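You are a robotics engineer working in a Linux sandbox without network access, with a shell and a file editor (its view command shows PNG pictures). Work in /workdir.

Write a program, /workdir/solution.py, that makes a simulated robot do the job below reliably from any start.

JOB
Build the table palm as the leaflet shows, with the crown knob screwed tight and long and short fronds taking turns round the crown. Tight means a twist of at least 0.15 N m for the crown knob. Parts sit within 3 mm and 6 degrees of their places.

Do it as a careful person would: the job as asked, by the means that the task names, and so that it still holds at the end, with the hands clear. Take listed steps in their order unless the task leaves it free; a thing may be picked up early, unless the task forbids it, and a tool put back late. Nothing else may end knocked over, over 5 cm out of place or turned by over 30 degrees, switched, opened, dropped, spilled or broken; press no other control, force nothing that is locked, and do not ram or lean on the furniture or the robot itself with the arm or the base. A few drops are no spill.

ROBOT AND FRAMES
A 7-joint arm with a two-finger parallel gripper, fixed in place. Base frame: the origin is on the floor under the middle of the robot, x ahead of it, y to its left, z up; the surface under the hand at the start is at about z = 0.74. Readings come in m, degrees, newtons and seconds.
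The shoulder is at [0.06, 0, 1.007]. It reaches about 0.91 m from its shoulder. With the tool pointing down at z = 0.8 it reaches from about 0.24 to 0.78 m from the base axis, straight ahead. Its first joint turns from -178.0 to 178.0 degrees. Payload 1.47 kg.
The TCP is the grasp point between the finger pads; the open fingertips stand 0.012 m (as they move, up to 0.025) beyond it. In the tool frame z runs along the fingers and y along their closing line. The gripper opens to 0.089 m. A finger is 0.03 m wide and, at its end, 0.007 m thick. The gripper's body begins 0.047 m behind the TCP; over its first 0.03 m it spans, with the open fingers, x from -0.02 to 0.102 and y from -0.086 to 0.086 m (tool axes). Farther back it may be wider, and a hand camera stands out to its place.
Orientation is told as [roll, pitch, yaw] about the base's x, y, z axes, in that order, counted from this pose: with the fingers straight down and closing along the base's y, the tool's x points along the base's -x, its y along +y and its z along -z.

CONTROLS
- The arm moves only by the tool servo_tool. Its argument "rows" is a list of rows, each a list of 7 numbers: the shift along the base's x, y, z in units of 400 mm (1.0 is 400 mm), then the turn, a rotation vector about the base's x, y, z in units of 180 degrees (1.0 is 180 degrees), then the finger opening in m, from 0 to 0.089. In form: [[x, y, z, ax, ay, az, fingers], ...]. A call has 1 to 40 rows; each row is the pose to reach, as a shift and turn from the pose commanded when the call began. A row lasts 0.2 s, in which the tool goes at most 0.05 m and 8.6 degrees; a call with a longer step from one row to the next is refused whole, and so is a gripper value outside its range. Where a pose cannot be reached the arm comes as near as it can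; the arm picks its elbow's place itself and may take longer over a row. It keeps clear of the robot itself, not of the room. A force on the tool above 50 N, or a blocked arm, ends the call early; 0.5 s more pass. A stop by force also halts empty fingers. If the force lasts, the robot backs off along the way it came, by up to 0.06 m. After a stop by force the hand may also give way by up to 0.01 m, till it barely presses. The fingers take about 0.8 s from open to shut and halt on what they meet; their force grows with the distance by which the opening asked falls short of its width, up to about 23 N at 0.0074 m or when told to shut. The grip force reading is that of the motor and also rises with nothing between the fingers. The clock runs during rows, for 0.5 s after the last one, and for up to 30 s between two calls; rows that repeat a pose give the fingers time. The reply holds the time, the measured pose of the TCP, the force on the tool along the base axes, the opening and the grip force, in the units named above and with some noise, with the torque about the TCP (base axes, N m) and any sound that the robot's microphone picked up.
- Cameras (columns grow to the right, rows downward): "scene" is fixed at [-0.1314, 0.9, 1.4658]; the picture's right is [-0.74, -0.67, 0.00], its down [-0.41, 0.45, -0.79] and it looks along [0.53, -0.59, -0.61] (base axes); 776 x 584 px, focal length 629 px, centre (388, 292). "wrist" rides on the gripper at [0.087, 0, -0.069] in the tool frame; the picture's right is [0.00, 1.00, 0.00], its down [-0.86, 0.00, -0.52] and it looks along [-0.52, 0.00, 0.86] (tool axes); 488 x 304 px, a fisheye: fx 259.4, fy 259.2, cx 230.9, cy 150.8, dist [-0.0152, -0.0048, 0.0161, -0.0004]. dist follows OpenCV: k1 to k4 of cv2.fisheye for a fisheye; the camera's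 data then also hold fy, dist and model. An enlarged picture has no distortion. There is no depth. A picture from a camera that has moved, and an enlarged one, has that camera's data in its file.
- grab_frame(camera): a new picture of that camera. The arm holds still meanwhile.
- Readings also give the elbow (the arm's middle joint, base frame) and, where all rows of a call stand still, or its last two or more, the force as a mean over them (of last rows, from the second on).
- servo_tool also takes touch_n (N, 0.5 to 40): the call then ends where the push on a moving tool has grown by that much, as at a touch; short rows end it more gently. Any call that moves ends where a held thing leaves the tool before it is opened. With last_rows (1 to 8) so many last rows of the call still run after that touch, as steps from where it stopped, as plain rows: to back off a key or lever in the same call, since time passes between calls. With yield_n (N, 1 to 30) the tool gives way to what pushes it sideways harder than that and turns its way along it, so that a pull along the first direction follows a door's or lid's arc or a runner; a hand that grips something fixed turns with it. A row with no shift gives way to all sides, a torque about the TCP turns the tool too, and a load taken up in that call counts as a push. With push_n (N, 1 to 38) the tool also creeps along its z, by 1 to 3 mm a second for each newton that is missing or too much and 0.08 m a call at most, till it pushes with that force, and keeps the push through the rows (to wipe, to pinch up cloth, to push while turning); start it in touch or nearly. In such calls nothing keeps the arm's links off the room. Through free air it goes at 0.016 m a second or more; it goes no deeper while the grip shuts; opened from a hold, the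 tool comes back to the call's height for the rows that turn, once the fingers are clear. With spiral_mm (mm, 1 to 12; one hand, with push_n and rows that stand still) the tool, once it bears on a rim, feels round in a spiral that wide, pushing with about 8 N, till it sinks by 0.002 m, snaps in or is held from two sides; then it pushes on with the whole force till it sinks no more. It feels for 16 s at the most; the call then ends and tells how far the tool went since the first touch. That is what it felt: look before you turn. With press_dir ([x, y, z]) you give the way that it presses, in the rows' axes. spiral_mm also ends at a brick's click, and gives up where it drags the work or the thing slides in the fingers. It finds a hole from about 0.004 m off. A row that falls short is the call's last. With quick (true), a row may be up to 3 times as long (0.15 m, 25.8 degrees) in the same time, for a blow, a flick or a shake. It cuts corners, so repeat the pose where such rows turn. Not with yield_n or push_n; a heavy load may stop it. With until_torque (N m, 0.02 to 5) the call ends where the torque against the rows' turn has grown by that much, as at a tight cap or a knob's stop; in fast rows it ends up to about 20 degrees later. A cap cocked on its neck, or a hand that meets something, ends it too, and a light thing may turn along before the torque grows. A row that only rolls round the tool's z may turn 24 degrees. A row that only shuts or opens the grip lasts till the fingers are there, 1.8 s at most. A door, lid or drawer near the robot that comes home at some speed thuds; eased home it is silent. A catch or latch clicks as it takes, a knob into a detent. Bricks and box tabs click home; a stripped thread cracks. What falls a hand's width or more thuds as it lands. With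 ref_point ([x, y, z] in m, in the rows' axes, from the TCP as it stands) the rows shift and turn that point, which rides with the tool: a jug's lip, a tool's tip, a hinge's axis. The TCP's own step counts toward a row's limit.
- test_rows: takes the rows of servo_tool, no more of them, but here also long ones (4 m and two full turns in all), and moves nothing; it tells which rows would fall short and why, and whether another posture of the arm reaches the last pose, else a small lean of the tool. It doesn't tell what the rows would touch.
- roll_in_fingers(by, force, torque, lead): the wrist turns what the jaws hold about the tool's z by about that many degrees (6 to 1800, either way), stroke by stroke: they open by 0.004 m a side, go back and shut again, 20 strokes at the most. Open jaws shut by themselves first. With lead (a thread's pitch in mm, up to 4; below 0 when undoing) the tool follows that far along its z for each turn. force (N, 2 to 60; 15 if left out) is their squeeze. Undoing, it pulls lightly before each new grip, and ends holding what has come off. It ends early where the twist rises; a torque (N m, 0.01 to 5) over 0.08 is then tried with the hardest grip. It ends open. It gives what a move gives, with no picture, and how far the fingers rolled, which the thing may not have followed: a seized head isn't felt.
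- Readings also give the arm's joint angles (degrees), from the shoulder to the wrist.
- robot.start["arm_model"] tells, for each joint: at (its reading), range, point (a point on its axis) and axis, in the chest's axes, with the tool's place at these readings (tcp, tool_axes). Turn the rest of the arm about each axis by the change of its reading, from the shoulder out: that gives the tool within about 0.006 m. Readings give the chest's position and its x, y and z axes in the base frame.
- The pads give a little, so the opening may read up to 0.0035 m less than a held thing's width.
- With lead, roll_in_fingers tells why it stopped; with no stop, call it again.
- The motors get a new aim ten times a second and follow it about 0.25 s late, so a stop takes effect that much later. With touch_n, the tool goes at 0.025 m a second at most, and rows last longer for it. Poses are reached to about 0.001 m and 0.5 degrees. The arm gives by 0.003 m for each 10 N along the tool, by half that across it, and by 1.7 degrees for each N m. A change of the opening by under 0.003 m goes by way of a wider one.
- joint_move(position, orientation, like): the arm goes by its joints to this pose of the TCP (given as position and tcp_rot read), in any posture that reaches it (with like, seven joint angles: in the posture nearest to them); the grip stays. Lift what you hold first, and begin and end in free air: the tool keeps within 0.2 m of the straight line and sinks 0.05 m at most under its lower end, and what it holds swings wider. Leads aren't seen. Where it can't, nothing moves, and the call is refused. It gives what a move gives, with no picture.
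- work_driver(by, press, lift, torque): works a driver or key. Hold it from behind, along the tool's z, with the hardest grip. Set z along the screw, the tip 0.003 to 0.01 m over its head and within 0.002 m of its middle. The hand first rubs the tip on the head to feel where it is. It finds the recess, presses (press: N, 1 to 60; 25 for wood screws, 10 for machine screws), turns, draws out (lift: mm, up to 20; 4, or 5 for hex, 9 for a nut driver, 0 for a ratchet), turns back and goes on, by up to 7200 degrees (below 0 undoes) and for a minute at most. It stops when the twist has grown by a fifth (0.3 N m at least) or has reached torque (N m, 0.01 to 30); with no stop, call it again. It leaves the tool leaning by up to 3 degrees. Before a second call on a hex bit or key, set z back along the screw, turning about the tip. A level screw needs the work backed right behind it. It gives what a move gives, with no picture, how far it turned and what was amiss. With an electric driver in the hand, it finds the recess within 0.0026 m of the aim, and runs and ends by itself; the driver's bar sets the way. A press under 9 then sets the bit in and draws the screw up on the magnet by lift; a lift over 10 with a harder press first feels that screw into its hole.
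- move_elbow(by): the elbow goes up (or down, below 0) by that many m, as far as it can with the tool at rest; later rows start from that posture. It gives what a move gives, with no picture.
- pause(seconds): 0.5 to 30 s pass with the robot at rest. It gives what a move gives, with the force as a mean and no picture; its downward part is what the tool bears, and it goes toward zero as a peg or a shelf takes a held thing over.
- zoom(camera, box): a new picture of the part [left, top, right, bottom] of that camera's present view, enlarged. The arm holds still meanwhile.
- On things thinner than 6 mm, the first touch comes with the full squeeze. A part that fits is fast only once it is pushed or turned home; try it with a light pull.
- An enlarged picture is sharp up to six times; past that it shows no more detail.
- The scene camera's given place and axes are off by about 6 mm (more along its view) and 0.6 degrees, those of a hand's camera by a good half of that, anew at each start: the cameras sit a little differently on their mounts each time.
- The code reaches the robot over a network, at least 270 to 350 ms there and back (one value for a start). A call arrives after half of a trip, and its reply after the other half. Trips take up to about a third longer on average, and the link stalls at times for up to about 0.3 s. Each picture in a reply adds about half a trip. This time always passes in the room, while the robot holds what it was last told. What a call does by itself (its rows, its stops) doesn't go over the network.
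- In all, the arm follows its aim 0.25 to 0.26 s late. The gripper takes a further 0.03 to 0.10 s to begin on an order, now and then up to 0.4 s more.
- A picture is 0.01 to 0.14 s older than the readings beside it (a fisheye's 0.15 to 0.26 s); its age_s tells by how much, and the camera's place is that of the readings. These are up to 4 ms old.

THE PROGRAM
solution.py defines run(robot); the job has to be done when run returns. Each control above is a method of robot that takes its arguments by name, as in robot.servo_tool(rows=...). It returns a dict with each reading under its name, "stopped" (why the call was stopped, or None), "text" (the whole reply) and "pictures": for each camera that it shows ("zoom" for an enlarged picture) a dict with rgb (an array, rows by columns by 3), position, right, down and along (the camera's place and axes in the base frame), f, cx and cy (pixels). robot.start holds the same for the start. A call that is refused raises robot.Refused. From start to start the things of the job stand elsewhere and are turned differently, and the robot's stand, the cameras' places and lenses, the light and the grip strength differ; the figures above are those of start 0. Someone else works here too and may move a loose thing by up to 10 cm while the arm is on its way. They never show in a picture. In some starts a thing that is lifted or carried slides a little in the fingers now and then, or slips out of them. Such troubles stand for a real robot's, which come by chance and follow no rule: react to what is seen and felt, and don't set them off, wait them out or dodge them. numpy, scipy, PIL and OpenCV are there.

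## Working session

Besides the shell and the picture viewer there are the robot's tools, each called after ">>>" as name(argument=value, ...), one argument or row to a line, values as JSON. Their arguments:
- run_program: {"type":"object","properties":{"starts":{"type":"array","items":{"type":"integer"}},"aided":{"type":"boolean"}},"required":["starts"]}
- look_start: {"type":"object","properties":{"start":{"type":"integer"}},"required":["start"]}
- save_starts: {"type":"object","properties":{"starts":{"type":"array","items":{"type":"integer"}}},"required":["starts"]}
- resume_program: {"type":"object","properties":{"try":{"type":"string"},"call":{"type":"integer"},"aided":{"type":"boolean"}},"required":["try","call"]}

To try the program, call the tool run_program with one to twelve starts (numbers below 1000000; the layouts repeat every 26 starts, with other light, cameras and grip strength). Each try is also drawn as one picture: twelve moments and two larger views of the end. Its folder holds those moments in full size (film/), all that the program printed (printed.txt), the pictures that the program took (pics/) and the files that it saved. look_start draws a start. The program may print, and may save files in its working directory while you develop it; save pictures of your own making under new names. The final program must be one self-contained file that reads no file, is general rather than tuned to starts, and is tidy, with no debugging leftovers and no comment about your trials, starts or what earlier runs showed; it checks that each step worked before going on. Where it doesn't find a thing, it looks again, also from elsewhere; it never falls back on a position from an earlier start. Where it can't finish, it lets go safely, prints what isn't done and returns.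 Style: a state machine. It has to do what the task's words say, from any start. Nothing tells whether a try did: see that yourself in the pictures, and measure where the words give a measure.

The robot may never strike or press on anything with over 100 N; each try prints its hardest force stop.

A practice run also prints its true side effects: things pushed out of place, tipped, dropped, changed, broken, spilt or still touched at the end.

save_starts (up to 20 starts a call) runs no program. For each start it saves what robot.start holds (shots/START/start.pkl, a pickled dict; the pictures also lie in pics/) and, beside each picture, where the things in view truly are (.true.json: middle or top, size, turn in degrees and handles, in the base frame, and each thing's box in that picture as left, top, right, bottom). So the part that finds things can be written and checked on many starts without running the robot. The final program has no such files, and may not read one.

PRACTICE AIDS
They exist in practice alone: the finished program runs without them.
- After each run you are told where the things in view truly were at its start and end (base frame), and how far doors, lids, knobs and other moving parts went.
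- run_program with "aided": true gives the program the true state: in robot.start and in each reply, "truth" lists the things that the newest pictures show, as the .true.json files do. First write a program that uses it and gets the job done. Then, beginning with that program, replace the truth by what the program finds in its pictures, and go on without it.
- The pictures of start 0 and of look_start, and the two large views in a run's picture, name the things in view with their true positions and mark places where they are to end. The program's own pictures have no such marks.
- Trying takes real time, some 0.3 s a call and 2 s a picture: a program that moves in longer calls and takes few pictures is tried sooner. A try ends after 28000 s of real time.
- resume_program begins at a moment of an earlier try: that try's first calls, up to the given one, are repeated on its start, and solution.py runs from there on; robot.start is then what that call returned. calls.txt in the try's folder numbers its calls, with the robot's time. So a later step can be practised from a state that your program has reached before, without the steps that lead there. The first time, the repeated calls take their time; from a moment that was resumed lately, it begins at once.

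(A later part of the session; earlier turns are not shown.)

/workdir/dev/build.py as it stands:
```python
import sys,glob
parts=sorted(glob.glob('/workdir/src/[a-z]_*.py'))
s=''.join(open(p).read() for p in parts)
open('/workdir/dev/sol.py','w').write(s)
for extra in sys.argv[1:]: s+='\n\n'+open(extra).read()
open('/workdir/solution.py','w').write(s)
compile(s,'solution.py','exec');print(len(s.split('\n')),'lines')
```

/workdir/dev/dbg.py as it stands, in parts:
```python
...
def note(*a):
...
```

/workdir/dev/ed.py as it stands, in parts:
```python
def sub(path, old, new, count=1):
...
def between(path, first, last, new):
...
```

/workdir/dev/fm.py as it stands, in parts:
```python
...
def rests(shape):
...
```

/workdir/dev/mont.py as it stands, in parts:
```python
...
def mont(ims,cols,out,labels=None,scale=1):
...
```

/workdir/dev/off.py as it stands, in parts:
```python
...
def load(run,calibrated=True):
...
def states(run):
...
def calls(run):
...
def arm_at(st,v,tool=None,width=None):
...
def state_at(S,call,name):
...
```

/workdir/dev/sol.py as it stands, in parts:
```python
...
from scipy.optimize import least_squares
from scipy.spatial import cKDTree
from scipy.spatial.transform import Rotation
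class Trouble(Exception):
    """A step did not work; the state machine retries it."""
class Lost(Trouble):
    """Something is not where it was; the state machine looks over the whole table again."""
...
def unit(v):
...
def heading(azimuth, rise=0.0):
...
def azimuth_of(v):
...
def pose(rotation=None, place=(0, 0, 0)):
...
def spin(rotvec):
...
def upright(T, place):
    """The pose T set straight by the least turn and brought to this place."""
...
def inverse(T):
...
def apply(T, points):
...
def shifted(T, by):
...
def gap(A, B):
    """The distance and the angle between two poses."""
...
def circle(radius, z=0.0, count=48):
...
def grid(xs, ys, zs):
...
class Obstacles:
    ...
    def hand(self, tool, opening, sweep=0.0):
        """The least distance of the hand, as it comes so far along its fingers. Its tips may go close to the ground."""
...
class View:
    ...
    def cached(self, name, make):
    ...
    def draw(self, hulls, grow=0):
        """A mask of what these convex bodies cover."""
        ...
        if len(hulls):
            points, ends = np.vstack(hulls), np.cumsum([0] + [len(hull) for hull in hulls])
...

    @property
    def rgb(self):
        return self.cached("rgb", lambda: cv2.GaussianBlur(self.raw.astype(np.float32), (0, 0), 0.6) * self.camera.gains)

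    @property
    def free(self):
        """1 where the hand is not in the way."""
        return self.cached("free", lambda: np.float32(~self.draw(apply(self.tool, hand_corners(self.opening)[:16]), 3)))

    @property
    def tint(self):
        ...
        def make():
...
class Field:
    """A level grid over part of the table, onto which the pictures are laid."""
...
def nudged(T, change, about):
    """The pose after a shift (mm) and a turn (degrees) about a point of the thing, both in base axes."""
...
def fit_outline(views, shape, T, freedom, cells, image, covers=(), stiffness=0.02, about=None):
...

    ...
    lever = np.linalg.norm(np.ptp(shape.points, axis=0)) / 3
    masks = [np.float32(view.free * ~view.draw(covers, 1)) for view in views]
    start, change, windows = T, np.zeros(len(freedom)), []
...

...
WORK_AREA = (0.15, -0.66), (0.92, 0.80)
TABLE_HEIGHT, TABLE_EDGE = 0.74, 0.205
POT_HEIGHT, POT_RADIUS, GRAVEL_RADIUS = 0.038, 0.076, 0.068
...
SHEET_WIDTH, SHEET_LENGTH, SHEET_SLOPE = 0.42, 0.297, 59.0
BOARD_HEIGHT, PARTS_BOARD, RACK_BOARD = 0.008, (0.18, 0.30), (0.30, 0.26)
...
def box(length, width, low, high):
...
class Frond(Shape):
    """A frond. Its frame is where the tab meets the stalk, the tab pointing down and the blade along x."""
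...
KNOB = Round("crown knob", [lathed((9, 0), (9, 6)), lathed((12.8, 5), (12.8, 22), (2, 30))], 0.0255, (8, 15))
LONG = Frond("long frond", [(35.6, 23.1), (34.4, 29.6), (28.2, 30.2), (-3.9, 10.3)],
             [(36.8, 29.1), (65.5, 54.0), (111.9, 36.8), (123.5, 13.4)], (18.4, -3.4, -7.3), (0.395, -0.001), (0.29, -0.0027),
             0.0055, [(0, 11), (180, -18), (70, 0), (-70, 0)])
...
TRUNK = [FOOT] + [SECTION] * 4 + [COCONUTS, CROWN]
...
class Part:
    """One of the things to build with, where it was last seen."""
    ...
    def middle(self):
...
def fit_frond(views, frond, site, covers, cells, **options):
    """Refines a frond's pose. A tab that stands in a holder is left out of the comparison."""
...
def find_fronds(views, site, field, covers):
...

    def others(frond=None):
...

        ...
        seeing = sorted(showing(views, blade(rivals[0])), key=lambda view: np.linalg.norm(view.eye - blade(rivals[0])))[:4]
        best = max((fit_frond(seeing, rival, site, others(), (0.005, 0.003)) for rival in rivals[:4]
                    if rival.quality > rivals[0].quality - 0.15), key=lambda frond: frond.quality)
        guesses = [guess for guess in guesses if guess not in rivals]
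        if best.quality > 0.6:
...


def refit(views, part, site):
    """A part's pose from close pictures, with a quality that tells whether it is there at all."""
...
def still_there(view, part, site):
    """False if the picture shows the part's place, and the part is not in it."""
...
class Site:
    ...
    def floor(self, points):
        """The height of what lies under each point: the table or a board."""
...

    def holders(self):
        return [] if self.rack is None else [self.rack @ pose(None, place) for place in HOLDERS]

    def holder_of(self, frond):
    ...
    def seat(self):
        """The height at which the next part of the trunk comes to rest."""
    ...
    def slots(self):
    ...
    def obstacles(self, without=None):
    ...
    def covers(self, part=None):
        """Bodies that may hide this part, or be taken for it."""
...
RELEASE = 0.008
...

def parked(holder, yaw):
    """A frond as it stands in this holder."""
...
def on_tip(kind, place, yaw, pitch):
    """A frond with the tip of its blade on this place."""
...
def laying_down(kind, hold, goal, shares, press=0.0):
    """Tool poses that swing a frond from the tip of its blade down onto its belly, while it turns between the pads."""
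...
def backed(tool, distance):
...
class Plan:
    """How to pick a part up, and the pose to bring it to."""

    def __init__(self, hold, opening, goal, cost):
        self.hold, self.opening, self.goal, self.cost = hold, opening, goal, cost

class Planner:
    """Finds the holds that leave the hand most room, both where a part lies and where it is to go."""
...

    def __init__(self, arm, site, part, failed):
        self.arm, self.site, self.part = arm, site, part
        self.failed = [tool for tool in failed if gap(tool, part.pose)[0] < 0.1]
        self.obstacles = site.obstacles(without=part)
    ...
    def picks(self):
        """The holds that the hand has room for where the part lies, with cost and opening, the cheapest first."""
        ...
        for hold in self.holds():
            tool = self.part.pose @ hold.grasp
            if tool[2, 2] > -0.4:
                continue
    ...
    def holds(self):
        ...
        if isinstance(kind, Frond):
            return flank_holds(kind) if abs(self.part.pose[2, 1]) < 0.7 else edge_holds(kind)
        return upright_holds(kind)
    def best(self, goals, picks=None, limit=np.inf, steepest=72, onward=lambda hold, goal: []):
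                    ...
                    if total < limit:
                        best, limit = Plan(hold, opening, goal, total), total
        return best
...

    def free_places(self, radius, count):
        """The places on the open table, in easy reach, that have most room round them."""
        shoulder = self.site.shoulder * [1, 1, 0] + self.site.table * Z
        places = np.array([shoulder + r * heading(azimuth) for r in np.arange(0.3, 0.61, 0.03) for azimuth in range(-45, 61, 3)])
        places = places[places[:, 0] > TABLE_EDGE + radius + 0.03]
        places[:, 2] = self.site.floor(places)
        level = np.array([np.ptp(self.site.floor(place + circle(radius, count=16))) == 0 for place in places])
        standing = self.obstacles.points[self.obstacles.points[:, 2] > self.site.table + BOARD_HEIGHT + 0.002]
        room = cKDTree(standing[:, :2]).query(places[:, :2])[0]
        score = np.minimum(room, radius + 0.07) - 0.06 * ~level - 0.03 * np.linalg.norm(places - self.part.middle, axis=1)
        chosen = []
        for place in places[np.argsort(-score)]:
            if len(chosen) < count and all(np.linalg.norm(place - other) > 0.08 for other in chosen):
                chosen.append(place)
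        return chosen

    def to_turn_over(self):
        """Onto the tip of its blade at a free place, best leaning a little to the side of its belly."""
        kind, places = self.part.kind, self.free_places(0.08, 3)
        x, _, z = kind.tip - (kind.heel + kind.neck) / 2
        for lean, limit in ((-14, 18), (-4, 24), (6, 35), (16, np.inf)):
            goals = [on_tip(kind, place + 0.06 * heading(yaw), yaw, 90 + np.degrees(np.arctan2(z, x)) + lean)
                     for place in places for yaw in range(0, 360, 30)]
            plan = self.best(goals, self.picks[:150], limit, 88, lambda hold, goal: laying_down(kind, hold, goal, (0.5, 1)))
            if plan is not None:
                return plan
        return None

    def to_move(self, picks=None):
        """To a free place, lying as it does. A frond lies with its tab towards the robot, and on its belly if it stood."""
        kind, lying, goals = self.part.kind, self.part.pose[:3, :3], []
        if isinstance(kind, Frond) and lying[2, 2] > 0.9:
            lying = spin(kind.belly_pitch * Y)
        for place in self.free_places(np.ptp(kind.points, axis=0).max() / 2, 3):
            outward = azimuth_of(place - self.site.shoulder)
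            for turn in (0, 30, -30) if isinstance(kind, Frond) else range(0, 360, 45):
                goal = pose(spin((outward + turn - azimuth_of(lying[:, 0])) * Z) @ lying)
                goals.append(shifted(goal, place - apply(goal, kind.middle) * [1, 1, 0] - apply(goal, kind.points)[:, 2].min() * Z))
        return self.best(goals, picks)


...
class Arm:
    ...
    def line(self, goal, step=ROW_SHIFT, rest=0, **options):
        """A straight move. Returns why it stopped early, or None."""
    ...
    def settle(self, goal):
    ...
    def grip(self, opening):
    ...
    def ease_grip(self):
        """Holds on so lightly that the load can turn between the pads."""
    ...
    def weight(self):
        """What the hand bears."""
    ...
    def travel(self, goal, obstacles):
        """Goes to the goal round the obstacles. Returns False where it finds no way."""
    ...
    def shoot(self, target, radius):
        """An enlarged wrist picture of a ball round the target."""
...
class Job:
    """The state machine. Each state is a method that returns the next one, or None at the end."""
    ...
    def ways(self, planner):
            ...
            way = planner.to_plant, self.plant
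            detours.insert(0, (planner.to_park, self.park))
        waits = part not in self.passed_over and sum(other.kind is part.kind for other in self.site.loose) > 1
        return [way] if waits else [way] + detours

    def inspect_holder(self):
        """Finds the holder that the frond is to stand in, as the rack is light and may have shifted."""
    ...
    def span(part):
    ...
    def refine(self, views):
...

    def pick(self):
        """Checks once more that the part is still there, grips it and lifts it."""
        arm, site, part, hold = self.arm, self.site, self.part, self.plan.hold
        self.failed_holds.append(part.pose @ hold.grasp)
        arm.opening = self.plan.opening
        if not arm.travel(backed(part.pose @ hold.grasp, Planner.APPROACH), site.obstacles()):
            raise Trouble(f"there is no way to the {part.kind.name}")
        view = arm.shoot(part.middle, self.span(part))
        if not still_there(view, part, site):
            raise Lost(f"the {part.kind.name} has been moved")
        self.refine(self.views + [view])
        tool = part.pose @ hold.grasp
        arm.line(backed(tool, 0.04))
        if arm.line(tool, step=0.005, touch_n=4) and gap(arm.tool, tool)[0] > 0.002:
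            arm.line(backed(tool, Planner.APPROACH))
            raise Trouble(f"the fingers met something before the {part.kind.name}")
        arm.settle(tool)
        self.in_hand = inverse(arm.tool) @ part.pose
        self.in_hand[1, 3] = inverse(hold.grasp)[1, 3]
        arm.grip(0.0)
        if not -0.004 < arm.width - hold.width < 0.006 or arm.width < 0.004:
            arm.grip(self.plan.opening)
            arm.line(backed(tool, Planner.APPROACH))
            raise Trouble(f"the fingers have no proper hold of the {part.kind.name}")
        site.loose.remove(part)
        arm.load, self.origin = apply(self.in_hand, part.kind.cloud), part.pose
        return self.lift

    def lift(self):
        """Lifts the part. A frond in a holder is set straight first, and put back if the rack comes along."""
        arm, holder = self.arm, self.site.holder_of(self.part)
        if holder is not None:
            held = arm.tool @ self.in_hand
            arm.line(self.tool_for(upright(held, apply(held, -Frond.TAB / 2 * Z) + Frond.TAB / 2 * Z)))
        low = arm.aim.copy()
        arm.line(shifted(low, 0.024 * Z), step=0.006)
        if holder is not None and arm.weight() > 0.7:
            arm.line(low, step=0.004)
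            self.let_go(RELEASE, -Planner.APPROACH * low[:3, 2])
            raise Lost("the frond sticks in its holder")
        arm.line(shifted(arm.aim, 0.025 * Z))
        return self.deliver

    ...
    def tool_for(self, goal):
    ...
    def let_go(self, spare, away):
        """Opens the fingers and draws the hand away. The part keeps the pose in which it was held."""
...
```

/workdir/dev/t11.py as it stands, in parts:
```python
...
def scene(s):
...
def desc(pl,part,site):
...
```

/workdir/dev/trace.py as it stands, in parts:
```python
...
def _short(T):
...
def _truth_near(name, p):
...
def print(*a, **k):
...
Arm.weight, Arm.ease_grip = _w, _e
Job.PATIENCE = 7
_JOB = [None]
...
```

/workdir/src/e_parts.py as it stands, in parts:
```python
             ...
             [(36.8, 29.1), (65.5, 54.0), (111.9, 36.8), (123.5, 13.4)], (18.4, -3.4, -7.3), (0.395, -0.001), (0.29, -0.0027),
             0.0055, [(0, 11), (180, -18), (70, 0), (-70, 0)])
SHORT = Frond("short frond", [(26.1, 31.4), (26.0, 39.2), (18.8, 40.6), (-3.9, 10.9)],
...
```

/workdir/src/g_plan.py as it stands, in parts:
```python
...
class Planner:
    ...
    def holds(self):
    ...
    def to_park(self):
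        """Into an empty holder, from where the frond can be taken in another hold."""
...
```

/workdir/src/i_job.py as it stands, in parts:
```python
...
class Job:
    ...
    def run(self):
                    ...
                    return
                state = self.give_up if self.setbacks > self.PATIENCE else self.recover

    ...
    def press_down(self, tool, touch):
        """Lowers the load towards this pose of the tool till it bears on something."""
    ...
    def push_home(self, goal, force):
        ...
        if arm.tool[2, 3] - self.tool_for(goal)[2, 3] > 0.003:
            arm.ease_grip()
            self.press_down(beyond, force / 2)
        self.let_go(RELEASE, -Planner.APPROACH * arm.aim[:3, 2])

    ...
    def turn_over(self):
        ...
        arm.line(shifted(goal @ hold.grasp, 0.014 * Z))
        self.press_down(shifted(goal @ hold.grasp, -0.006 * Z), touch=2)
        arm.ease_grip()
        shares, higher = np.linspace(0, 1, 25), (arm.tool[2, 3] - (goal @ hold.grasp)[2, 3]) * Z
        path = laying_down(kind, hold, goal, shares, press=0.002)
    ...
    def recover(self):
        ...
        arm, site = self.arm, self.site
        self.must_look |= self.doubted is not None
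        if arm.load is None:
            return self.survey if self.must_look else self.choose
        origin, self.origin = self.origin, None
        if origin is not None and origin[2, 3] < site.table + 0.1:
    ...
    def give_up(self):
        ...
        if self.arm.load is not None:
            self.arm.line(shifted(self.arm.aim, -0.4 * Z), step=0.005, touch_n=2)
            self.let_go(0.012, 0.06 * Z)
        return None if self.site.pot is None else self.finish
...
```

View /workdir/pics/m.png

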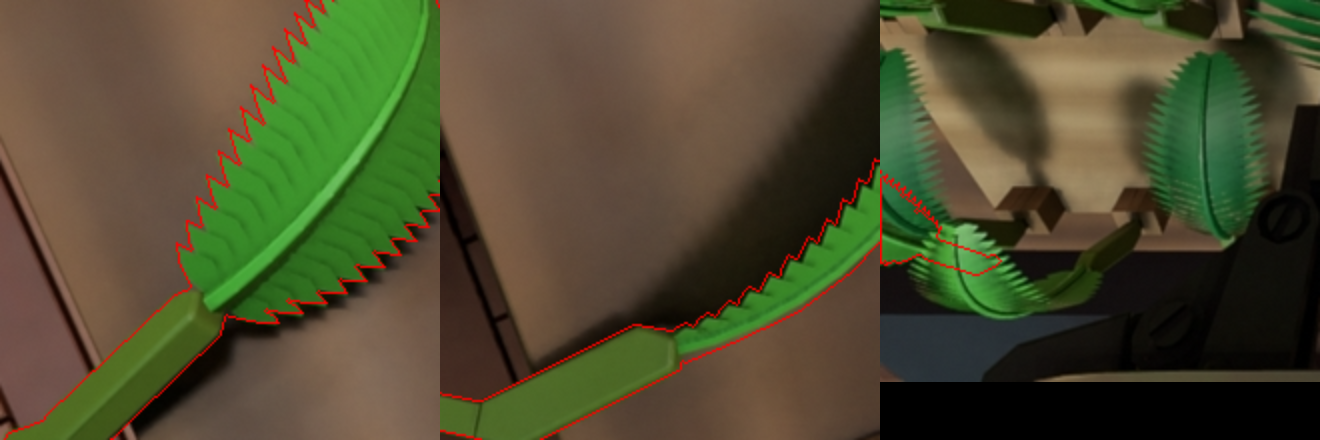

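```bash
cd /workdir; cat dev/ed.py; cat > /tmp/e1.py <<'E'
from ed import *
A,B,C,D,E_,F,G,H,I=[f'/workdir/src/{n}.py' for n in ('a_core','b_view','c_fit','d_find','e_parts','f_site','g_plan','h_arm','i_job')]
sub(A,'from scipy.spatial import cKDTree','from scipy.spatial import ConvexHull, cKDTree')
sub(B,'''    @property
    def tint(self):''','''    @property
    def lit(self):
        """1 where the hand is not in the way and there is light enough to tell colours."""
        return self.cached("lit", lambda: self.free * (self.rgb.max(2) > 20))

    @property
    def tint(self):''')
sub(C,'masks = [np.float32(view.free * ~view.draw(covers, 1)) for view in views]','masks = [np.float32(view.lit * ~view.draw(covers, 1)) for view in views]')
sub(D,'TABLE_HEIGHT, TABLE_EDGE = 0.74, 0.205','TABLE_HEIGHT = 0.74')
sub(E_,'''        best = max((fit_frond(seeing, rival, site, others(), (0.005, 0.003)) for rival in rivals[:4]
                    if rival.quality > rivals[0].quality - 0.15), key=lambda frond: frond.quality)
''','''        best = Part(None, None, 0.0)
        for rival in rivals[:8]:
            if best.quality < 0.88:
                best = max(best, fit_frond(seeing, rival, site, others(), (0.005, 0.003)), key=lambda frond: frond.quality)
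''')
sub(F,'''    def holders(self):''','''    def inside(self, points):
        """How far each point lies within the part of the table that the boards, the pot and the leaflet mark out."""
        marks = [apply(T, box(*size, 0, 0)) for T, size in self.boards] + [apply(self.pot, circle(POT_RADIUS))]
        if self.leaflet is not None:
            marks.append(apply(self.leaflet, box(0, SHEET_WIDTH, 0, 0)))
        sides = ConvexHull(np.vstack(marks)[:, :2]).equations
        return -(points[:, :2] @ sides[:, :2].T + sides[:, 2]).max(1)

    def holders(self):''')
between(G,'    def free_places(self','        return self.best(goals, picks)','''    def free_places(self, radius, count):
        """The places on the table, in easy reach, that have most room round them."""
        shoulder = self.site.shoulder * [1, 1, 0]
        places = np.array([shoulder + r * heading(azimuth) for r in np.arange(0.3, 0.65, 0.02) for azimuth in range(-60, 71, 2)])
        places[:, 2] = self.site.floor(places)
        level = np.array([np.ptp(self.site.floor(place + circle(radius, count=16))) == 0 for place in places])
        standing = self.obstacles.points[self.obstacles.points[:, 2] > self.site.table + BOARD_HEIGHT + 0.002]
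        room = np.minimum(cKDTree(standing[:, :2]).query(places[:, :2])[0], 1.5 * self.site.inside(places))
        score = np.minimum(room, radius + 0.07) - 0.04 * ~level - 0.03 * np.linalg.norm(places - self.part.middle, axis=1)
        chosen = []
        for place in places[np.argsort(-score)]:
            if len(chosen) < count and all(np.linalg.norm(place - other) > 0.06 for other in chosen):
                chosen.append(place)
        return chosen

    def may_lie(self, T):
        """Whether the part would lie there on one level, well on the table and clear of all else."""
        points = apply(T, self.part.kind.cloud)
        return (np.abs(self.site.floor(points) - points[:, 2].min()).max() < 0.004 and self.site.inside(points).min() > 0.01
                and self.obstacles.cloud(points + 0.025 * Z) > 0.015)

    def to_turn_over(self):
        """Onto the tip of its blade at a free place, best leaning a little to the side of its belly."""
        kind = self.part.kind
        tips = [(place + 0.06 * heading(yaw), yaw) for place in self.free_places(0.07, 4) for yaw in range(0, 360, 30)]
        tips = [tip for tip in tips if self.may_lie(on_tip(kind, *tip, kind.belly_pitch))][:24]
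        x, _, z = kind.tip - (kind.heel + kind.neck) / 2
        for lean, limit in ((-14, 18), (-4, 24), (6, 35), (16, np.inf)):
            goals = [on_tip(kind, *tip, 90 + np.degrees(np.arctan2(z, x)) + lean) for tip in tips]
            plan = self.best(goals, self.picks[:150], limit, 88, lambda hold, goal: laying_down(kind, hold, goal, (0.5, 1)))
            if plan is not None:
                return plan
        return None

    def to_move(self, picks=None):
        """To a free place, lying as it does. A frond lies with its tab towards the robot, and on its belly if it stood."""
        kind, lying, goals = self.part.kind, self.lying[:3, :3], []
        if isinstance(kind, Frond) and lying[2, 2] > 0.9:
            lying = spin(kind.belly_pitch * Y)
        for place in self.free_places(np.ptp(kind.points, axis=0).max() / 2, 4):
            outward = azimuth_of(place - self.site.shoulder)
            for turn in range(-60, 61, 30) if isinstance(kind, Frond) else range(0, 360, 45):
                goal = pose(spin((outward + turn - azimuth_of(lying[:, 0])) * Z) @ lying)
                goals.append(shifted(goal, place - apply(goal, kind.middle) * [1, 1, 0] - apply(goal, kind.points)[:, 2].min() * Z))
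        return self.best([goal for goal in goals if self.may_lie(goal)], picks)

    def way_up(self, tool, width):
        """The level shift after which the part is lifted without catching under anything."""
        def cost(aside):
            path = np.vstack([np.linspace(0, aside, 8), aside + np.linspace(0, 0.06 * Z, 15)]) + 0.004 * Z
            near = self.obstacles.tree.query(np.vstack([cloud + shift for shift in path]), distance_upper_bound=0.004)[0]
            return np.isfinite(near).sum() + 200 * np.linalg.norm(aside)

        cloud = self.part.cloud
        asides = [distance * heading(azimuth) for distance in (0.015, 0.03, 0.05) for azimuth in range(0, 360, 30)]
        return min([np.zeros(3)] + [aside for aside in asides if all(
            self.obstacles.hand(shifted(tool, share * aside + 0.004 * Z), width, self.APPROACH) > 0.002 for share in (0.5, 1))], key=cost)''')
sub(G,'''    """How to pick a part up, and the pose to bring it to."""

    def __init__(self, hold, opening, goal, cost):
        self.hold, self.opening, self.goal, self.cost = hold, opening, goal, cost''','''    """How to pick a part up, how it turns as the fingers shut, and the pose to bring it to."""

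    def __init__(self, hold, opening, twist, goal, cost):
        self.hold, self.opening, self.twist, self.goal, self.cost = hold, opening, twist, goal, cost''')
sub(G,'''    def __init__(self, arm, site, part, failed):
        self.arm, self.site, self.part = arm, site, part
''','''    def __init__(self, arm, site, part, failed, twist=np.eye(4)):
        self.arm, self.site, self.part = arm, site, part
        self.twist, self.lying = twist, part.pose @ twist
''')
sub(G,'''            tool = self.part.pose @ hold.grasp
            if tool[2, 2]''','''            tool = self.lying @ hold.grasp
            if tool[2, 2]''')
sub(G,'''            tool = self.part.pose @ hold.grasp
            cost +=''','''            tool = self.lying @ hold.grasp
            cost +=''')
sub(G,'abs(self.part.pose[2, 1]) < 0.7 else','abs(self.lying[2, 1]) < 0.7 else')
sub(G,'Plan(hold, opening, goal, total)','Plan(hold, opening, self.twist, goal, total)')
sub(G,'''def parked(holder, yaw):''','''def levelling(frond):
    """The least roll of a frond about its stalk after which fingers that shut level meet two sides of the stalk squarely."""
    kind = frond.kind
    along = unit(kind.neck - kind.heel)
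    roll = np.degrees(np.arctan2(frond.pose[2, 1], frond.pose[2, :3] @ np.cross(along, Y)))
    return nudged(np.eye(4), np.r_[0, 0, 0, (90 * round(roll / 90) - roll) * along], kind.heel)


def parked(holder, yaw):''')
sub(I,'''            detours.insert(0, (planner.to_park, self.park))
''','''            detours.insert(0, (planner.to_park, self.park))
        if isinstance(part.kind, Frond):
            twisting = Planner(self.arm, self.site, part, self.failed_holds, levelling(part))
            detours += [(twisting.to_park, self.park), (twisting.to_move, self.set_down)]
''')
between(I,'    def pick(self):','        return self.deliver','''    def pick(self):
        """Checks once more that the part is still there, and grips it."""
        arm, site, part, plan, hold = self.arm, self.site, self.part, self.plan, self.plan.hold
        grasp = plan.twist @ hold.grasp
        self.failed_holds.append(part.pose @ grasp)
        arm.opening = plan.opening
        if not arm.travel(backed(part.pose @ grasp, Planner.APPROACH), site.obstacles()):
            raise Trouble(f"there is no way to the {part.kind.name}")
        view = arm.shoot(part.middle, self.span(part))
        if not still_there(view, part, site):
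            raise Lost(f"the {part.kind.name} has been moved")
        self.refine(self.views + [view])
        tool = part.pose @ grasp
        arm.line(backed(tool, 0.04))
        if arm.line(tool, step=0.005, touch_n=4) and gap(arm.tool, tool)[0] > 0.002:
            arm.line(backed(tool, Planner.APPROACH))
            raise Trouble(f"the fingers met something before the {part.kind.name}")
        arm.settle(tool)
        self.in_hand = inverse(arm.tool) @ part.pose @ plan.twist
        self.in_hand[1, 3] = inverse(hold.grasp)[1, 3]
        arm.grip(0.0)
        if not -0.004 < arm.width - hold.width < 0.007 or arm.width < 0.004:
            arm.grip(plan.opening)
            arm.line(backed(tool, Planner.APPROACH))
            raise Lost(f"the fingers have no proper hold of the {part.kind.name}")
        site.loose.remove(part)
        arm.load, self.origin = apply(self.in_hand, part.kind.cloud), part.pose
        return self.lift

    def lift(self):
        """Lifts the part. A frond in a holder is set straight first, and put back if the rack comes along."""
        arm, holder = self.arm, self.site.holder_of(self.part)
        if holder is None:
            arm.line(shifted(arm.aim, 0.004 * Z + Planner(arm, self.site, self.part, []).way_up(arm.tool, arm.width)), step=0.008)
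        else:
            held = arm.tool @ self.in_hand
            arm.line(self.tool_for(upright(held, apply(held, -Frond.TAB / 2 * Z) + Frond.TAB / 2 * Z)))
        low = arm.aim.copy()
        arm.line(shifted(low, 0.024 * Z), step=0.006)
        if holder is not None and arm.weight() > 0.7:
            arm.line(low, step=0.004)
            self.let_go(RELEASE, -Planner.APPROACH * low[:3, 2])
            raise Lost("the frond sticks in its holder")
        arm.line(shifted(arm.aim, 0.025 * Z))
        return self.deliver''')
E
PYTHONPATH=dev python /tmp/e1.py && python dev/build.py && git -C /workdir status 2>&1 | head -1
```

```text
def sub(path, old, new, count=1):
    path='/workdir/src/'+path if '/' not in path else path
    s=open(path).read()
    assert old in s, (path, old[:70])
    open(path,'w').write(s.replace(old,new,count))
def between(path, first, last, new):
    path='/workdir/src/'+path if '/' not in path else path
    s=open(path).read();a=s.index(first);b=s.index(last,a)
    open(path,'w').write(s[:a]+new+s[b:])Traceback (most recent call last):
  File "/workdir/dev/build.py", line 7, in <module>
    compile(s,'solution.py','exec');print(len(s.split('\n')),'lines')
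    ~~~~~~~^^^^^^^^^^^^^^^^^^^^^^^^
  File "solution.py", line 1477
    self.obstacles.hand(shifted(tool, share * aside + 0.004 * Z), width, self.APPROACH) > 0.002 for share in (0.5, 1))], key=cost)        return self.best(goals, picks)
                                                                                                                                          ^^^^^^
SyntaxError: invalid syntax
```

```bash
cd /workdir; cat > /tmp/e2.py <<'E'
from ed import *
sub('g_plan.py','key=cost)        return self.best(goals, picks)','key=cost)')
sub('i_job.py','return self.deliver        return self.deliver','return self.deliver')
E
PYTHONPATH=dev python /tmp/e2.py && python dev/build.py && cat > dev/s3.py <<'E'
import sys;sys.path.insert(0,'/workdir/dev')
from off import *
from t11 import desc
V,st,cam=load('015_start10');S=states('015_start10')
s=S[-1];site=s['site']
p=min(site.loose,key=lambda p:np.linalg.norm(p.pose[:2,3]-[.235,.052]))
arm=arm_at(st,V[-1]);P=Planner(arm,site,p,[],levelling(p));print(P.lying,len(P.holds()),len(P.picks))
t=time.time();print(desc(P.to_park(),p,site),desc(P.to_move(),p,site),time.time()-t)
for a,b,c in ((24,35,137),(40,51,190)):
    site=state_at(S,c,'map_table')['site'];site.loose=[q for q in site.loose if not isinstance(q.kind,Frond) and q.kind is not KNOB];t=time.time()
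    F=find_fronds(V[a:b],site,Field(*WORK_AREA,0.004),site.covers());print([(f.kind.name[:1],round(f.quality,2),f.middle.round(3).tolist()) for f in F],time.time()-t)
s=state_at(S,255,'pick');print(still_there(V[71],s['part'],s['site']),refit([V[67],V[68],V[71]],s['part'],s['site']).quality)
V,st,cam=load('015_start4');S=states('015_start4');s=state_at(S,77,'lift');C=calls('015_start4')
t=time.time();print(Planner(arm_at(st,V[23]),s['site'],s['part'],[]).way_up(C[77][0],0.0122),time.time()-t)
for run,c in (('015_start2',82),('015_start2',124),('015_start2',201),('015_start8',141),('015_start9',86)):
    V,st,cam=load(run);S=states(run);s=state_at(S,c+1,'lift');C=calls(run);print(Planner(arm_at(st,V[23]),s['site'],s['part'],[]).way_up(C[s['call']][0],0.0122))
E
OMP_NUM_THREADS=1 python dev/s3.py
```

```text
2263 lines
[[ 0.3739 -0.2397  0.896   0.2348]
 [ 0.9164 -0.0532 -0.3967  0.0529]
 [ 0.1427  0.9694  0.1997  0.7433]
 [ 0.      0.      0.      1.    ]] 890 265
c19 tilt44/58 o16 tip(12,-1,20) camout zx-0.4 c14 tilt44/26 o16 tip(10,1,18) camout zx-0.4 4.217370986938477
[('s', np.float32(0.93), [0.37, -0.088, 0.794]), ('s', np.float32(0.93), [0.509, -0.152, 0.795]), ('s', np.float32(0.93), [0.51, -0.088, 0.793]), ('s', np.float32(0.92), [0.285, 0.079, 0.741]), ('l', np.float32(0.92), [0.382, -0.152, 0.775]), ('l', np.float32(0.92), [0.382, -0.022, 0.775]), ('l', np.float32(0.81), [0.276, -0.33, 0.755])] 15.790038347244263
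[('s', np.float32(0.94), [0.285, 0.079, 0.741]), ('s', np.float32(0.93), [0.51, -0.152, 0.795]), ('s', np.float32(0.94), [0.51, -0.087, 0.795]), ('s', np.float32(0.93), [0.37, -0.087, 0.794]), ('l', np.float32(0.92), [0.382, -0.152, 0.775]), ('l', np.float32(0.92), [0.382, -0.023, 0.774]), ('l', np.float32(0.83), [0.276, -0.329, 0.759])] 14.803884506225586
True 0.7998701
[-0.015 -0.026  0.   ] 0.15429234504699707
[0. 0. 0.]
[0. 0. 0.]
[0. 0. 0.]
[0. 0. 0.]
[0. 0. 0.]
```

```bash
cd /workdir; cat > dev/s4.py <<'E'
from off import *
from t11 import scene,desc
ims=[]
for s in map(int,sys.argv[1:]):
    site,arm,V,st=scene(s);out=[]
    k=[p for p in site.loose if p.kind is KNOB]
    if k:
        P=Planner(arm,site,k[0],[]);pl=P.to_move();out.append('knob '+desc(pl,k[0],site))
    for kind in TRUNK+[KNOB]:
        c=[p for p in site.loose if p.kind is kind]
        if c: site.loose.remove(c[0])
        site.built.append(Part(kind,pose(None,[*site.pot[:2,3],site.seat()])))
    for k in (0,2,4): site.built.append(Part(LONG,site.slots()[k]))
    part=min([p for p in site.loose if p.kind is LONG],key=lambda p:p.pose[2,2])
    if part.pose[2,2]>0: 
        part.pose=pose(spin(40*Z),[*Planner(arm,site,part,[]).free_places(.07,1)[0]])@LONG.rests[1]
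    P=Planner(arm,site,part,[]);t=time.time();pl=P.to_turn_over();out.append('turn '+desc(pl,part,site)+f' {time.time()-t:.0f}s')
    im=np.full((400,250,3),255,np.uint8);px=lambda p:(int((p[0]-.1)*300),int((0.85-p[1])*300))
    g=grid(np.arange(.1,.93,.004),np.arange(-.48,.85,.004),[0]);ins=site.inside(g);fl=site.floor(g)
    for q,a,b in zip(g,ins,fl):
        if a>0: cv2.circle(im,px(q),1,(200,200,120) if b>.741 else (220,220,220),-1)
    for q in site.obstacles().points: cv2.circle(im,px(q),0,(0,120,0),-1)
    for q in P.free_places(.07,4): cv2.circle(im,px(q),3,(255,0,0),-1)
    if pl: cv2.circle(im,px(pl.goal[:3,3]),3,(0,0,255),-1)
    ims.append(im);print(s,out,flush=True)
mont(ims,6,f'/workdir/pics/m{sys.argv[1]}.png',labels=sys.argv[1:])
E
cd dev; (OMP_NUM_THREADS=1 python s4.py 0 1 2 3 4 5 & OMP_NUM_THREADS=1 python s4.py 6 8 9 10 11 12; wait); python mont.py ../pics/m.png 1 0.9 ../pics/m0.png ../pics/m6.png
```

```text
0 ['knob c2 tilt0/0 o16', 'turn NONE 3s']
6 ['knob c2 tilt0/0 o16', 'turn NONE 3s']
1 ['knob c4 tilt0/0 o16', 'turn NONE 0s']
8 ['knob c2 tilt0/0 o16', 'turn NONE 0s']
9 ['knob c2 tilt0/0 o16', 'turn NONE 0s']
2 ['knob c4 tilt20/20 o16', 'turn NONE 0s']
10 ['knob c2 tilt0/0 o16', 'turn NONE 0s']
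3 ['knob c2 tilt0/0 o16', 'turn NONE 0s']
11 ['knob c2 tilt0/0 o16', 'turn NONE 1s']
4 ['knob c3 tilt0/0 o16', 'turn NONE 1s']
12 ['knob c2 tilt0/0 o16', 'turn NONE 1s']
5 ['knob c3 tilt0/0 o16', 'turn NONE 1s']
```

View /workdir/pics/m.png

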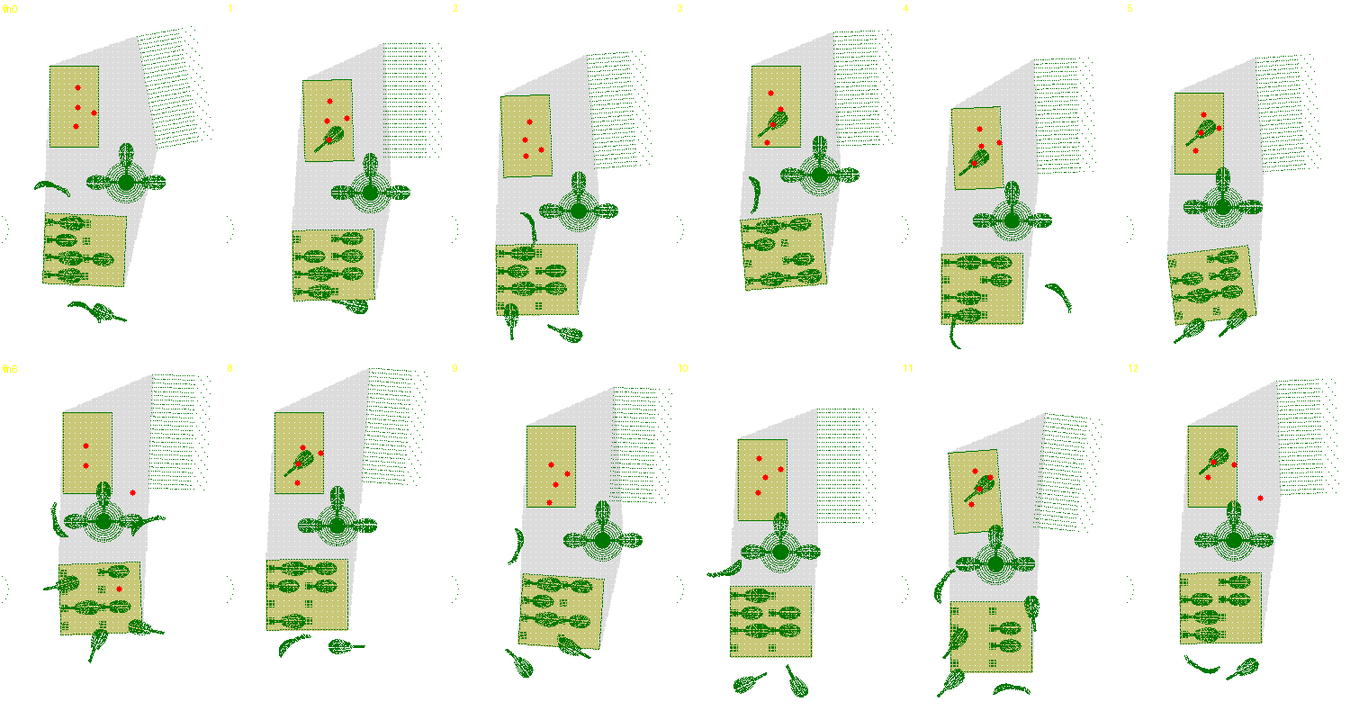

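```bash
cd /workdir; cat > /tmp/e2.py <<'E'
from ed import *
sub('g_plan.py','''        return (np.abs(self.site.floor(points) - points[:, 2].min()).max() < 0.004 and self.site.inside(points).min() > 0.01
                and self.obstacles.cloud(points + 0.025 * Z) > 0.015)''','''        return (np.ptp(self.site.floor(points)) == 0 and self.site.inside(points).min() > 0.01
                and self.obstacles.cloud(points + 0.025 * Z) > 0.015)''')
sub('e_parts.py','[(0, 11), (180, -18), (70, 0), (-70, 0)]','[(0, 13), (180, -18), (72, 0), (-72, 0)]')
E
PYTHONPATH=dev python /tmp/e2.py && python dev/build.py; cd dev; python -c "
from off import *
for p in (11,13,14): print(apply(on_tip(LONG,np.zeros(3),0,p),LONG.cloud)[:,2].min(), apply(on_tip(LONG,np.zeros(3),0,p),-.018*Z))
"; (OMP_NUM_THREADS=1 python s4.py 0 1 2 3 4 5 & OMP_NUM_THREADS=1 python s4.py 6 8 9 10 11 12; wait)
```

```text
2263 lines
-0.004419000585568843 [-0.1272  0.     -0.0039]
-3.968620750743543e-05 [-0.1274  0.      0.0006]
0.0 [-0.1274  0.      0.0028]
6 ['knob c2 tilt0/0 o16', 'turn c11 tilt58/65 o16 tip(16,0,9) camout zx0.6 6s']
0 ['knob c2 tilt0/0 o16', 'turn c5 tilt19/85 o16 tip(12,0,16) camin zx-0.0 9s']
1 ['knob c4 tilt0/0 o16', 'turn c6 tilt48/75 o16 tip(20,0,16) camout zx0.5 2s']
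8 ['knob c2 tilt0/0 o16', 'turn c6 tilt38/85 o16 tip(16,0,16) camin zx0.3 2s']
2 ['knob c4 tilt20/20 o16', 'turn c8 tilt35/85 o16 tip(16,0,16) camout zx0.3 1s']
9 ['knob c2 tilt0/0 o16', 'turn c11 tilt19/85 o16 tip(12,0,16) camout zx-0.0 4s']
10 ['knob c2 tilt0/0 o16', 'turn c15 tilt36/85 o16 tip(20,0,16) camin zx0.3 1s']
3 ['knob c2 tilt0/0 o16', 'turn c6 tilt48/75 o16 tip(20,0,16) camout zx0.5 2s']
11 ['knob c2 tilt0/0 o16', 'turn c9 tilt48/75 o16 tip(20,0,16) camout zx0.5 2s']
4 ['knob c3 tilt0/0 o16', 'turn c9 tilt18/85 o16 tip(12,0,20) camout zx-0.0 5s']
12 ['knob c2 tilt0/0 o16', 'turn c8 tilt48/75 o16 tip(20,0,16) camout zx0.5 3s']
5 ['knob c3 tilt0/0 o16', 'turn c12 tilt38/85 o16 tip(16,0,16) camout zx0.3 2s']
```

```bash
cd /workdir; cat > dev/x_ease.py <<'E'
# ---- harness: easing the grip, and shutting on a lying frond
def _choose(self):
    site = self.site
    parts = [p for p in site.loose if p.kind is LONG and p.pose[2, 2] > 0.9]
    if getattr(self, 'over', 0): return None
    self.part = min(parts, key=lambda p: p.pose[2, 2]); note('>> choose', self.part.kind.name, _short(self.part.pose))
    self.passed_over = [self.part]
    return self.inspect
_choose.__name__ = 'choose'; Job.choose = _choose
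Planner.to_plant = lambda self: None
_lift = Job.lift
def _l(self):
    arm = self.arm; self.over = 1; load = arm.load; W = []
    if self.site.holder_of(self.part) is None:
        for i in range(8):
            arm.load = None; arm.grip(0.024); arm.grip(0.0); W.append(arm.width)
        note('   shut', W); arm.load = load
    _lift(self); out = []
    for i in range(14):
        t = arm.reply['time']; w = arm.width; arm.grip(w - 0.0015); out.append((round(arm.reply['time'] - t, 1), arm.width, arm.reply['grasp_force']))
        note('   easy', w, out[-1]); arm.grip(0.0)
    arm.shoot(apply(arm.tool @ self.in_hand, LONG.middle), 0.1); T = arm.tool @ self.in_hand
    note('   after', _truth_near('long frond', apply(T, LONG.middle)))
    for i in range(6):
        w = arm.width; arm.grip(w - 0.005); a = arm.reply['grasp_force']; t = arm.reply['time']; arm.grip(w - 0.0018); note('   two', w, a, round(arm.reply['time'] - t, 1), arm.width, arm.reply['grasp_force']); arm.grip(0.0)
    return None
_l.__name__ = 'lift'; Job.lift = _l
Job.PATIENCE = 0
E
python dev/build.py dev/dbg.py dev/trace.py dev/x_ease.py
```

```text
2411 lines
```

>>> run_program(
  starts=[6,4,10],
  aided=true,
)

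```text
start 6: the program ran to its end; ended at 246 s after 149 calls; force stops 0; side effects: palm frond0 is still touched; picture: runs/016_start6/film.png
truly, at the start (base frame, m): weighted palm pot middle [0.483, 0.252, 0.851], turned -88.0 degrees; trunk foot middle [0.599, 0.471, 0.753], turned 100.0 degrees; trunk section middle [0.313, 0.661, 0.753], turned 34.0 degrees; trunk section middle [0.473, 0.512, 0.761], turned 167.0 degrees; trunk section middle [0.443, 0.715, 0.753], turned 5.0 degrees; trunk section middle [0.451, 0.446, 0.761], turned -96.0 degrees; coconut ring middle [0.291, 0.545, 0.748], turned -126.0 degrees; slotted crown middle [0.405, 0.603, 0.759], turned -51.0 degrees; long frond middle [0.329, 0.016, 0.761], turned 14.0 degrees; short frond middle [0.647, 0.234, 0.749], turned -116.0 degrees; long frond middle [0.4, -0.069, 0.775], turned 2.0 degrees; short frond middle [0.324, 0.255, 0.749], turned -33.0 degrees; long frond middle [0.639, -0.147, 0.761], turned 166.0 degrees; short frond middle [0.523, 0.066, 0.794], turned 2.0 degrees; long frond middle [0.458, -0.206, 0.768], turned 66.0 degrees; short frond middle [0.527, -0.064, 0.794], turned 2.0 degrees
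truly, at the end (base frame, m): weighted palm pot middle [0.483, 0.252, 0.851], turned -88.0 degrees; trunk foot middle [0.599, 0.471, 0.753], turned 100.0 degrees; trunk section middle [0.313, 0.661, 0.753], turned 34.0 degrees; trunk section middle [0.473, 0.512, 0.761], turned 167.0 degrees; trunk section middle [0.443, 0.715, 0.753], turned 5.0 degrees; trunk section middle [0.451, 0.446, 0.761], turned -96.0 degrees; coconut ring middle [0.291, 0.545, 0.748], turned -126.0 degrees; slotted crown middle [0.405, 0.603, 0.759], turned -51.0 degrees; long frond middle [0.328, 0.018, 0.815], turned 14.0 degrees; short frond middle [0.647, 0.234, 0.749], turned -116.0 degrees; long frond middle [0.4, -0.069, 0.775], turned 2.0 degrees; short frond middle [0.324, 0.255, 0.749], turned -33.0 degrees; long frond middle [0.639, -0.147, 0.761], turned 166.0 degrees; short frond middle [0.523, 0.066, 0.794], turned 2.0 degrees; long frond middle [0.458, -0.206, 0.768], turned 66.0 degrees; short frond middle [0.527, -0.064, 0.794], turned 2.0 degrees

start 4: the program ran to its end; ended at 250 s after 143 calls; force stops 0; side effects: palm frond4 is still touched; picture: runs/016_start4/film.png
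truly, at the start (base frame, m): weighted palm pot middle [0.515, 0.033, 0.851], turned 19.0 degrees; trunk foot middle [0.238, 0.204, 0.753], turned -118.0 degrees; trunk section middle [0.296, 0.435, 0.761], turned -77.0 degrees; trunk section middle [0.523, 0.194, 0.753], turned -94.0 degrees; trunk section middle [0.548, 0.335, 0.753], turned 103.0 degrees; trunk section middle [0.287, 0.052, 0.753], turned 135.0 degrees; coconut ring middle [0.392, 0.24, 0.756], turned 143.0 degrees; slotted crown middle [0.411, 0.419, 0.759], turned -143.0 degrees; long frond middle [0.332, -0.122, 0.775], turned 0.0 degrees; short frond middle [0.459, -0.187, 0.794], turned 0.0 degrees; long frond middle [0.332, -0.252, 0.775], turned 0.0 degrees; short frond middle [0.316, -0.376, 0.757], turned -46.0 degrees; long frond middle [0.447, -0.445, 0.757], turned -37.0 degrees; short frond middle [0.459, -0.122, 0.794], turned 0.0 degrees; long frond middle [0.332, -0.317, 0.775], turned 0.0 degrees; short frond middle [0.686, -0.255, 0.749], turned 170.0 degrees
truly, at the end (base frame, m): weighted palm pot middle [0.515, 0.033, 0.851], turned 19.0 degrees; trunk foot middle [0.238, 0.204, 0.753], turned -118.0 degrees; trunk section middle [0.296, 0.435, 0.761], turned -77.0 degrees; trunk section middle [0.523, 0.194, 0.753], turned -94.0 degrees; trunk section middle [0.548, 0.335, 0.753], turned 103.0 degrees; trunk section middle [0.287, 0.052, 0.753], turned 135.0 degrees; coconut ring middle [0.392, 0.24, 0.756], turned 143.0 degrees; slotted crown middle [0.411, 0.419, 0.759], turned -143.0 degrees; long frond middle [0.332, -0.122, 0.775], turned 0.0 degrees; short frond middle [0.459, -0.187, 0.794], turned 0.0 degrees; long frond middle [0.332, -0.252, 0.775], turned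 0.0 degrees; short frond middle [0.316, -0.376, 0.757], turned -46.0 degrees; long frond middle [0.448, -0.445, 0.809], turned -37.0 degrees; short frond middle [0.459, -0.122, 0.794], turned 0.0 degrees; long frond middle [0.332, -0.317, 0.775], turned 0.0 degrees; short frond middle [0.686, -0.255, 0.749], turned 170.0 degrees

start 10: the program ran to its end; ended at 239 s after 145 calls; force stops 0; side effects: palm frond6 is still touched; picture: runs/016_start10/film.png
truly, at the start (base frame, m): weighted palm pot middle [0.492, 0.139, 0.851], turned -78.0 degrees; trunk foot middle [0.562, 0.399, 0.753], turned 37.0 degrees; trunk section middle [0.416, 0.287, 0.761], turned 13.0 degrees; trunk section middle [0.576, 0.279, 0.753], turned 75.0 degrees; trunk section middle [0.562, 0.616, 0.753], turned 170.0 degrees; trunk section middle [0.473, 0.507, 0.761], turned 69.0 degrees; coconut ring middle [0.288, 0.452, 0.748], turned 171.0 degrees; slotted crown middle [0.396, 0.548, 0.759], turned 109.0 degrees; long frond middle [0.382, -0.022, 0.775], turned 0.0 degrees; short frond middle [0.509, -0.087, 0.794], turned 0.0 degrees; long frond middle [0.382, -0.152, 0.775], turned 0.0 degrees; short frond middle [0.369, -0.087, 0.794], turned 0.0 degrees; long frond middle [0.549, -0.34, 0.768], turned -58.0 degrees; short frond middle [0.285, 0.079, 0.742], turned 54.0 degrees; long frond middle [0.377, -0.341, 0.757], turned -155.0 degrees; short frond middle [0.509, -0.152, 0.794], turned 0.0 degrees
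truly, at the end (base frame, m): weighted palm pot middle [0.492, 0.139, 0.851], turned -78.0 degrees; trunk foot middle [0.562, 0.399, 0.753], turned 37.0 degrees; trunk section middle [0.416, 0.287, 0.761], turned 13.0 degrees; trunk section middle [0.576, 0.279, 0.753], turned 75.0 degrees; trunk section middle [0.562, 0.616, 0.753], turned 170.0 degrees; trunk section middle [0.473, 0.507, 0.761], turned 69.0 degrees; coconut ring middle [0.288, 0.452, 0.748], turned 171.0 degrees; slotted crown middle [0.396, 0.548, 0.759], turned 109.0 degrees; long frond middle [0.382, -0.022, 0.775], turned 0.0 degrees; short frond middle [0.509, -0.087, 0.794], turned 0.0 degrees; long frond middle [0.382, -0.152, 0.775], turned 0.0 degrees; short frond middle [0.369, -0.087, 0.794], turned 0.0 degrees; long frond middle [0.549, -0.34, 0.768], turned -58.0 degrees; short frond middle [0.285, 0.079, 0.742], turned 54.0 degrees; long frond middle [0.376, -0.34, 0.808], turned -155.0 degrees; short frond middle [0.509, -0.152, 0.794], turned 0.0 degrees
```

```bash
cd /workdir; for s in 6 4 10; do grep -E "shut|easy|after|two" runs/016_start$s/notes.txt | sed 's/^\[[^]]*\] *//' | tr '\n' ';' | cut -c1-900; echo; done
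```

```text
shut [0.0081, 0.0081, 0.008, 0.008, 0.0078, 0.008, 0.008, 0.008];easy 0.008 (1.2, 0.008, 4.7);easy 0.008 (1.2, 0.008, 4.1);easy 0.008 (1.2, 0.008, 4.4);easy 0.008 (1.2, 0.008, 4.1);easy 0.008 (1.2, 0.008, 4.0);easy 0.008 (1.2, 0.008, 4.6);easy 0.008 (1.7, 0.008, 4.5);easy 0.008 (1.2, 0.008, 4.4);easy 0.008 (1.2, 0.008, 4.1);easy 0.008 (1.2, 0.008, 3.8);easy 0.008 (1.2, 0.008, 4.1);easy 0.008 (1.2, 0.008, 4.5);easy 0.008 (1.2, 0.008, 3.7);easy 0.008 (1.2, 0.008, 3.7);after  | truth d[ 1.1 -0.3 -1.8] yaw14 tilt10;two 0.008 15.8 1.2 0.008 6.0;two 0.008 15.2 1.2 0.008 5.4;two 0.008 15.0 1.2 0.008 6.1;two 0.008 15.2 1.3 0.008 6.3;two 0.008 15.3 1.2 0.008 5.4;two 0.008 15.6 1.2 0.008 6.2;

shut [0.0082, 0.0081, 0.0079, 0.0079, 0.008, 0.0078, 0.0079, 0.0079];easy 0.0079 (1.3, 0.0079, 4.4);easy 0.0079 (1.3, 0.0079, 4.9);easy 0.0079 (1.3, 0.0079, 5.0);easy 0.0079 (1.3, 0.0079, 4.8);easy 0.0079 (1.2, 0.0079, 4.4);easy 0.0079 (1.3, 0.0079, 4.4);easy 0.0079 (1.3, 0.0079, 4.6);easy 0.0079 (1.2, 0.0079, 4.5);easy 0.0079 (1.4, 0.0079, 5.0);easy 0.0079 (1.4, 0.0079, 4.6);easy 0.0079 (1.9, 0.0079, 4.2);easy 0.0079 (1.3, 0.0079, 4.9);easy 0.0079 (1.3, 0.0079, 4.2);easy 0.0079 (1.3, 0.0079, 4.7);after  | truth d[ 0.5 -0.3  0.4] yaw-37 tilt13;two 0.0079 17.0 1.2 0.0079 6.7;two 0.0079 17.3 1.3 0.0079 6.8;two 0.0079 17.6 1.3 0.0079 6.9;two 0.0079 17.6 1.3 0.0079 7.0;two 0.0079 17.5 1.3 0.0079 6.6;two 0.0079 17.4 1.3 0.0079 6.4;

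shut [0.008, 0.0079, 0.0081, 0.008, 0.0079, 0.008, 0.0077, 0.008];easy 0.008 (1.3, 0.008, 4.6);easy 0.008 (1.2, 0.008, 4.8);easy 0.008 (1.2, 0.008, 4.6);easy 0.008 (1.2, 0.008, 4.4);easy 0.008 (1.2, 0.008, 4.2);easy 0.008 (1.2, 0.008, 5.0);easy 0.008 (1.2, 0.008, 4.6);easy 0.008 (1.2, 0.008, 4.4);easy 0.008 (1.2, 0.008, 4.2);easy 0.008 (1.3, 0.008, 4.7);easy 0.008 (1.3, 0.008, 5.0);easy 0.008 (1.2, 0.008, 4.9);easy 0.008 (1.2, 0.008, 5.0);easy 0.008 (1.2, 0.008, 4.5);after  | truth d[-0.2 -0.2 -0.1] yaw-155 tilt13;two 0.008 17.2 1.2 0.008 4.0;two 0.008 16.9 1.2 0.008 3.3;two 0.008 17.7 1.2 0.008 3.9;two 0.008 16.8 1.1 0.008 4.1;two 0.008 17.9 1.4 0.008 4.7;two 0.008 17.3 1.2 0.008 4.3;
```

```bash
cd /workdir; cat > /tmp/e2.py <<'E'
from ed import *
sub('i_job.py','''        self.press_down(shifted(goal @ hold.grasp, -0.006 * Z), touch=2)
        arm.ease_grip()
''','''        arm.ease_grip()
        self.press_down(shifted(goal @ hold.grasp, -0.003 * Z), touch=2)
''')
sub('i_job.py','''                state = self.give_up if self.setbacks > self.PATIENCE else self.recover''','''                state = self.recover''')
sub('i_job.py','''        self.must_look |= self.doubted is not None
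''','''        self.must_look |= self.doubted is not None
        if self.setbacks > self.PATIENCE + (0 if arm.load is None else 2):
            return self.give_up
''')
sub('i_job.py','''            self.arm.line(shifted(self.arm.aim, -0.4 * Z), step=0.005, touch_n=2)
''','''            self.press_down(shifted(self.arm.aim, (self.site.table - self.arm.aim[2, 3]) * Z), touch=3)
''')
sub('/workdir/dev/trace.py','Job.PATIENCE = 7','Job.PATIENCE = 8')
E
PYTHONPATH=dev python /tmp/e2.py; python dev/build.py dev/dbg.py dev/trace.py; python dev/lint.py 2>&1 | tail -5; df -h /workdir | tail -1; du -sh runs
```

```text
2383 lines
unused local lean to_turn_over
unused local aside ways
unused local height ways
unused local higher turn_over
long lines [628, 1464, 1477]
/dev/vda        252G  4.5G   77G   6% /
3.0G	runs
```

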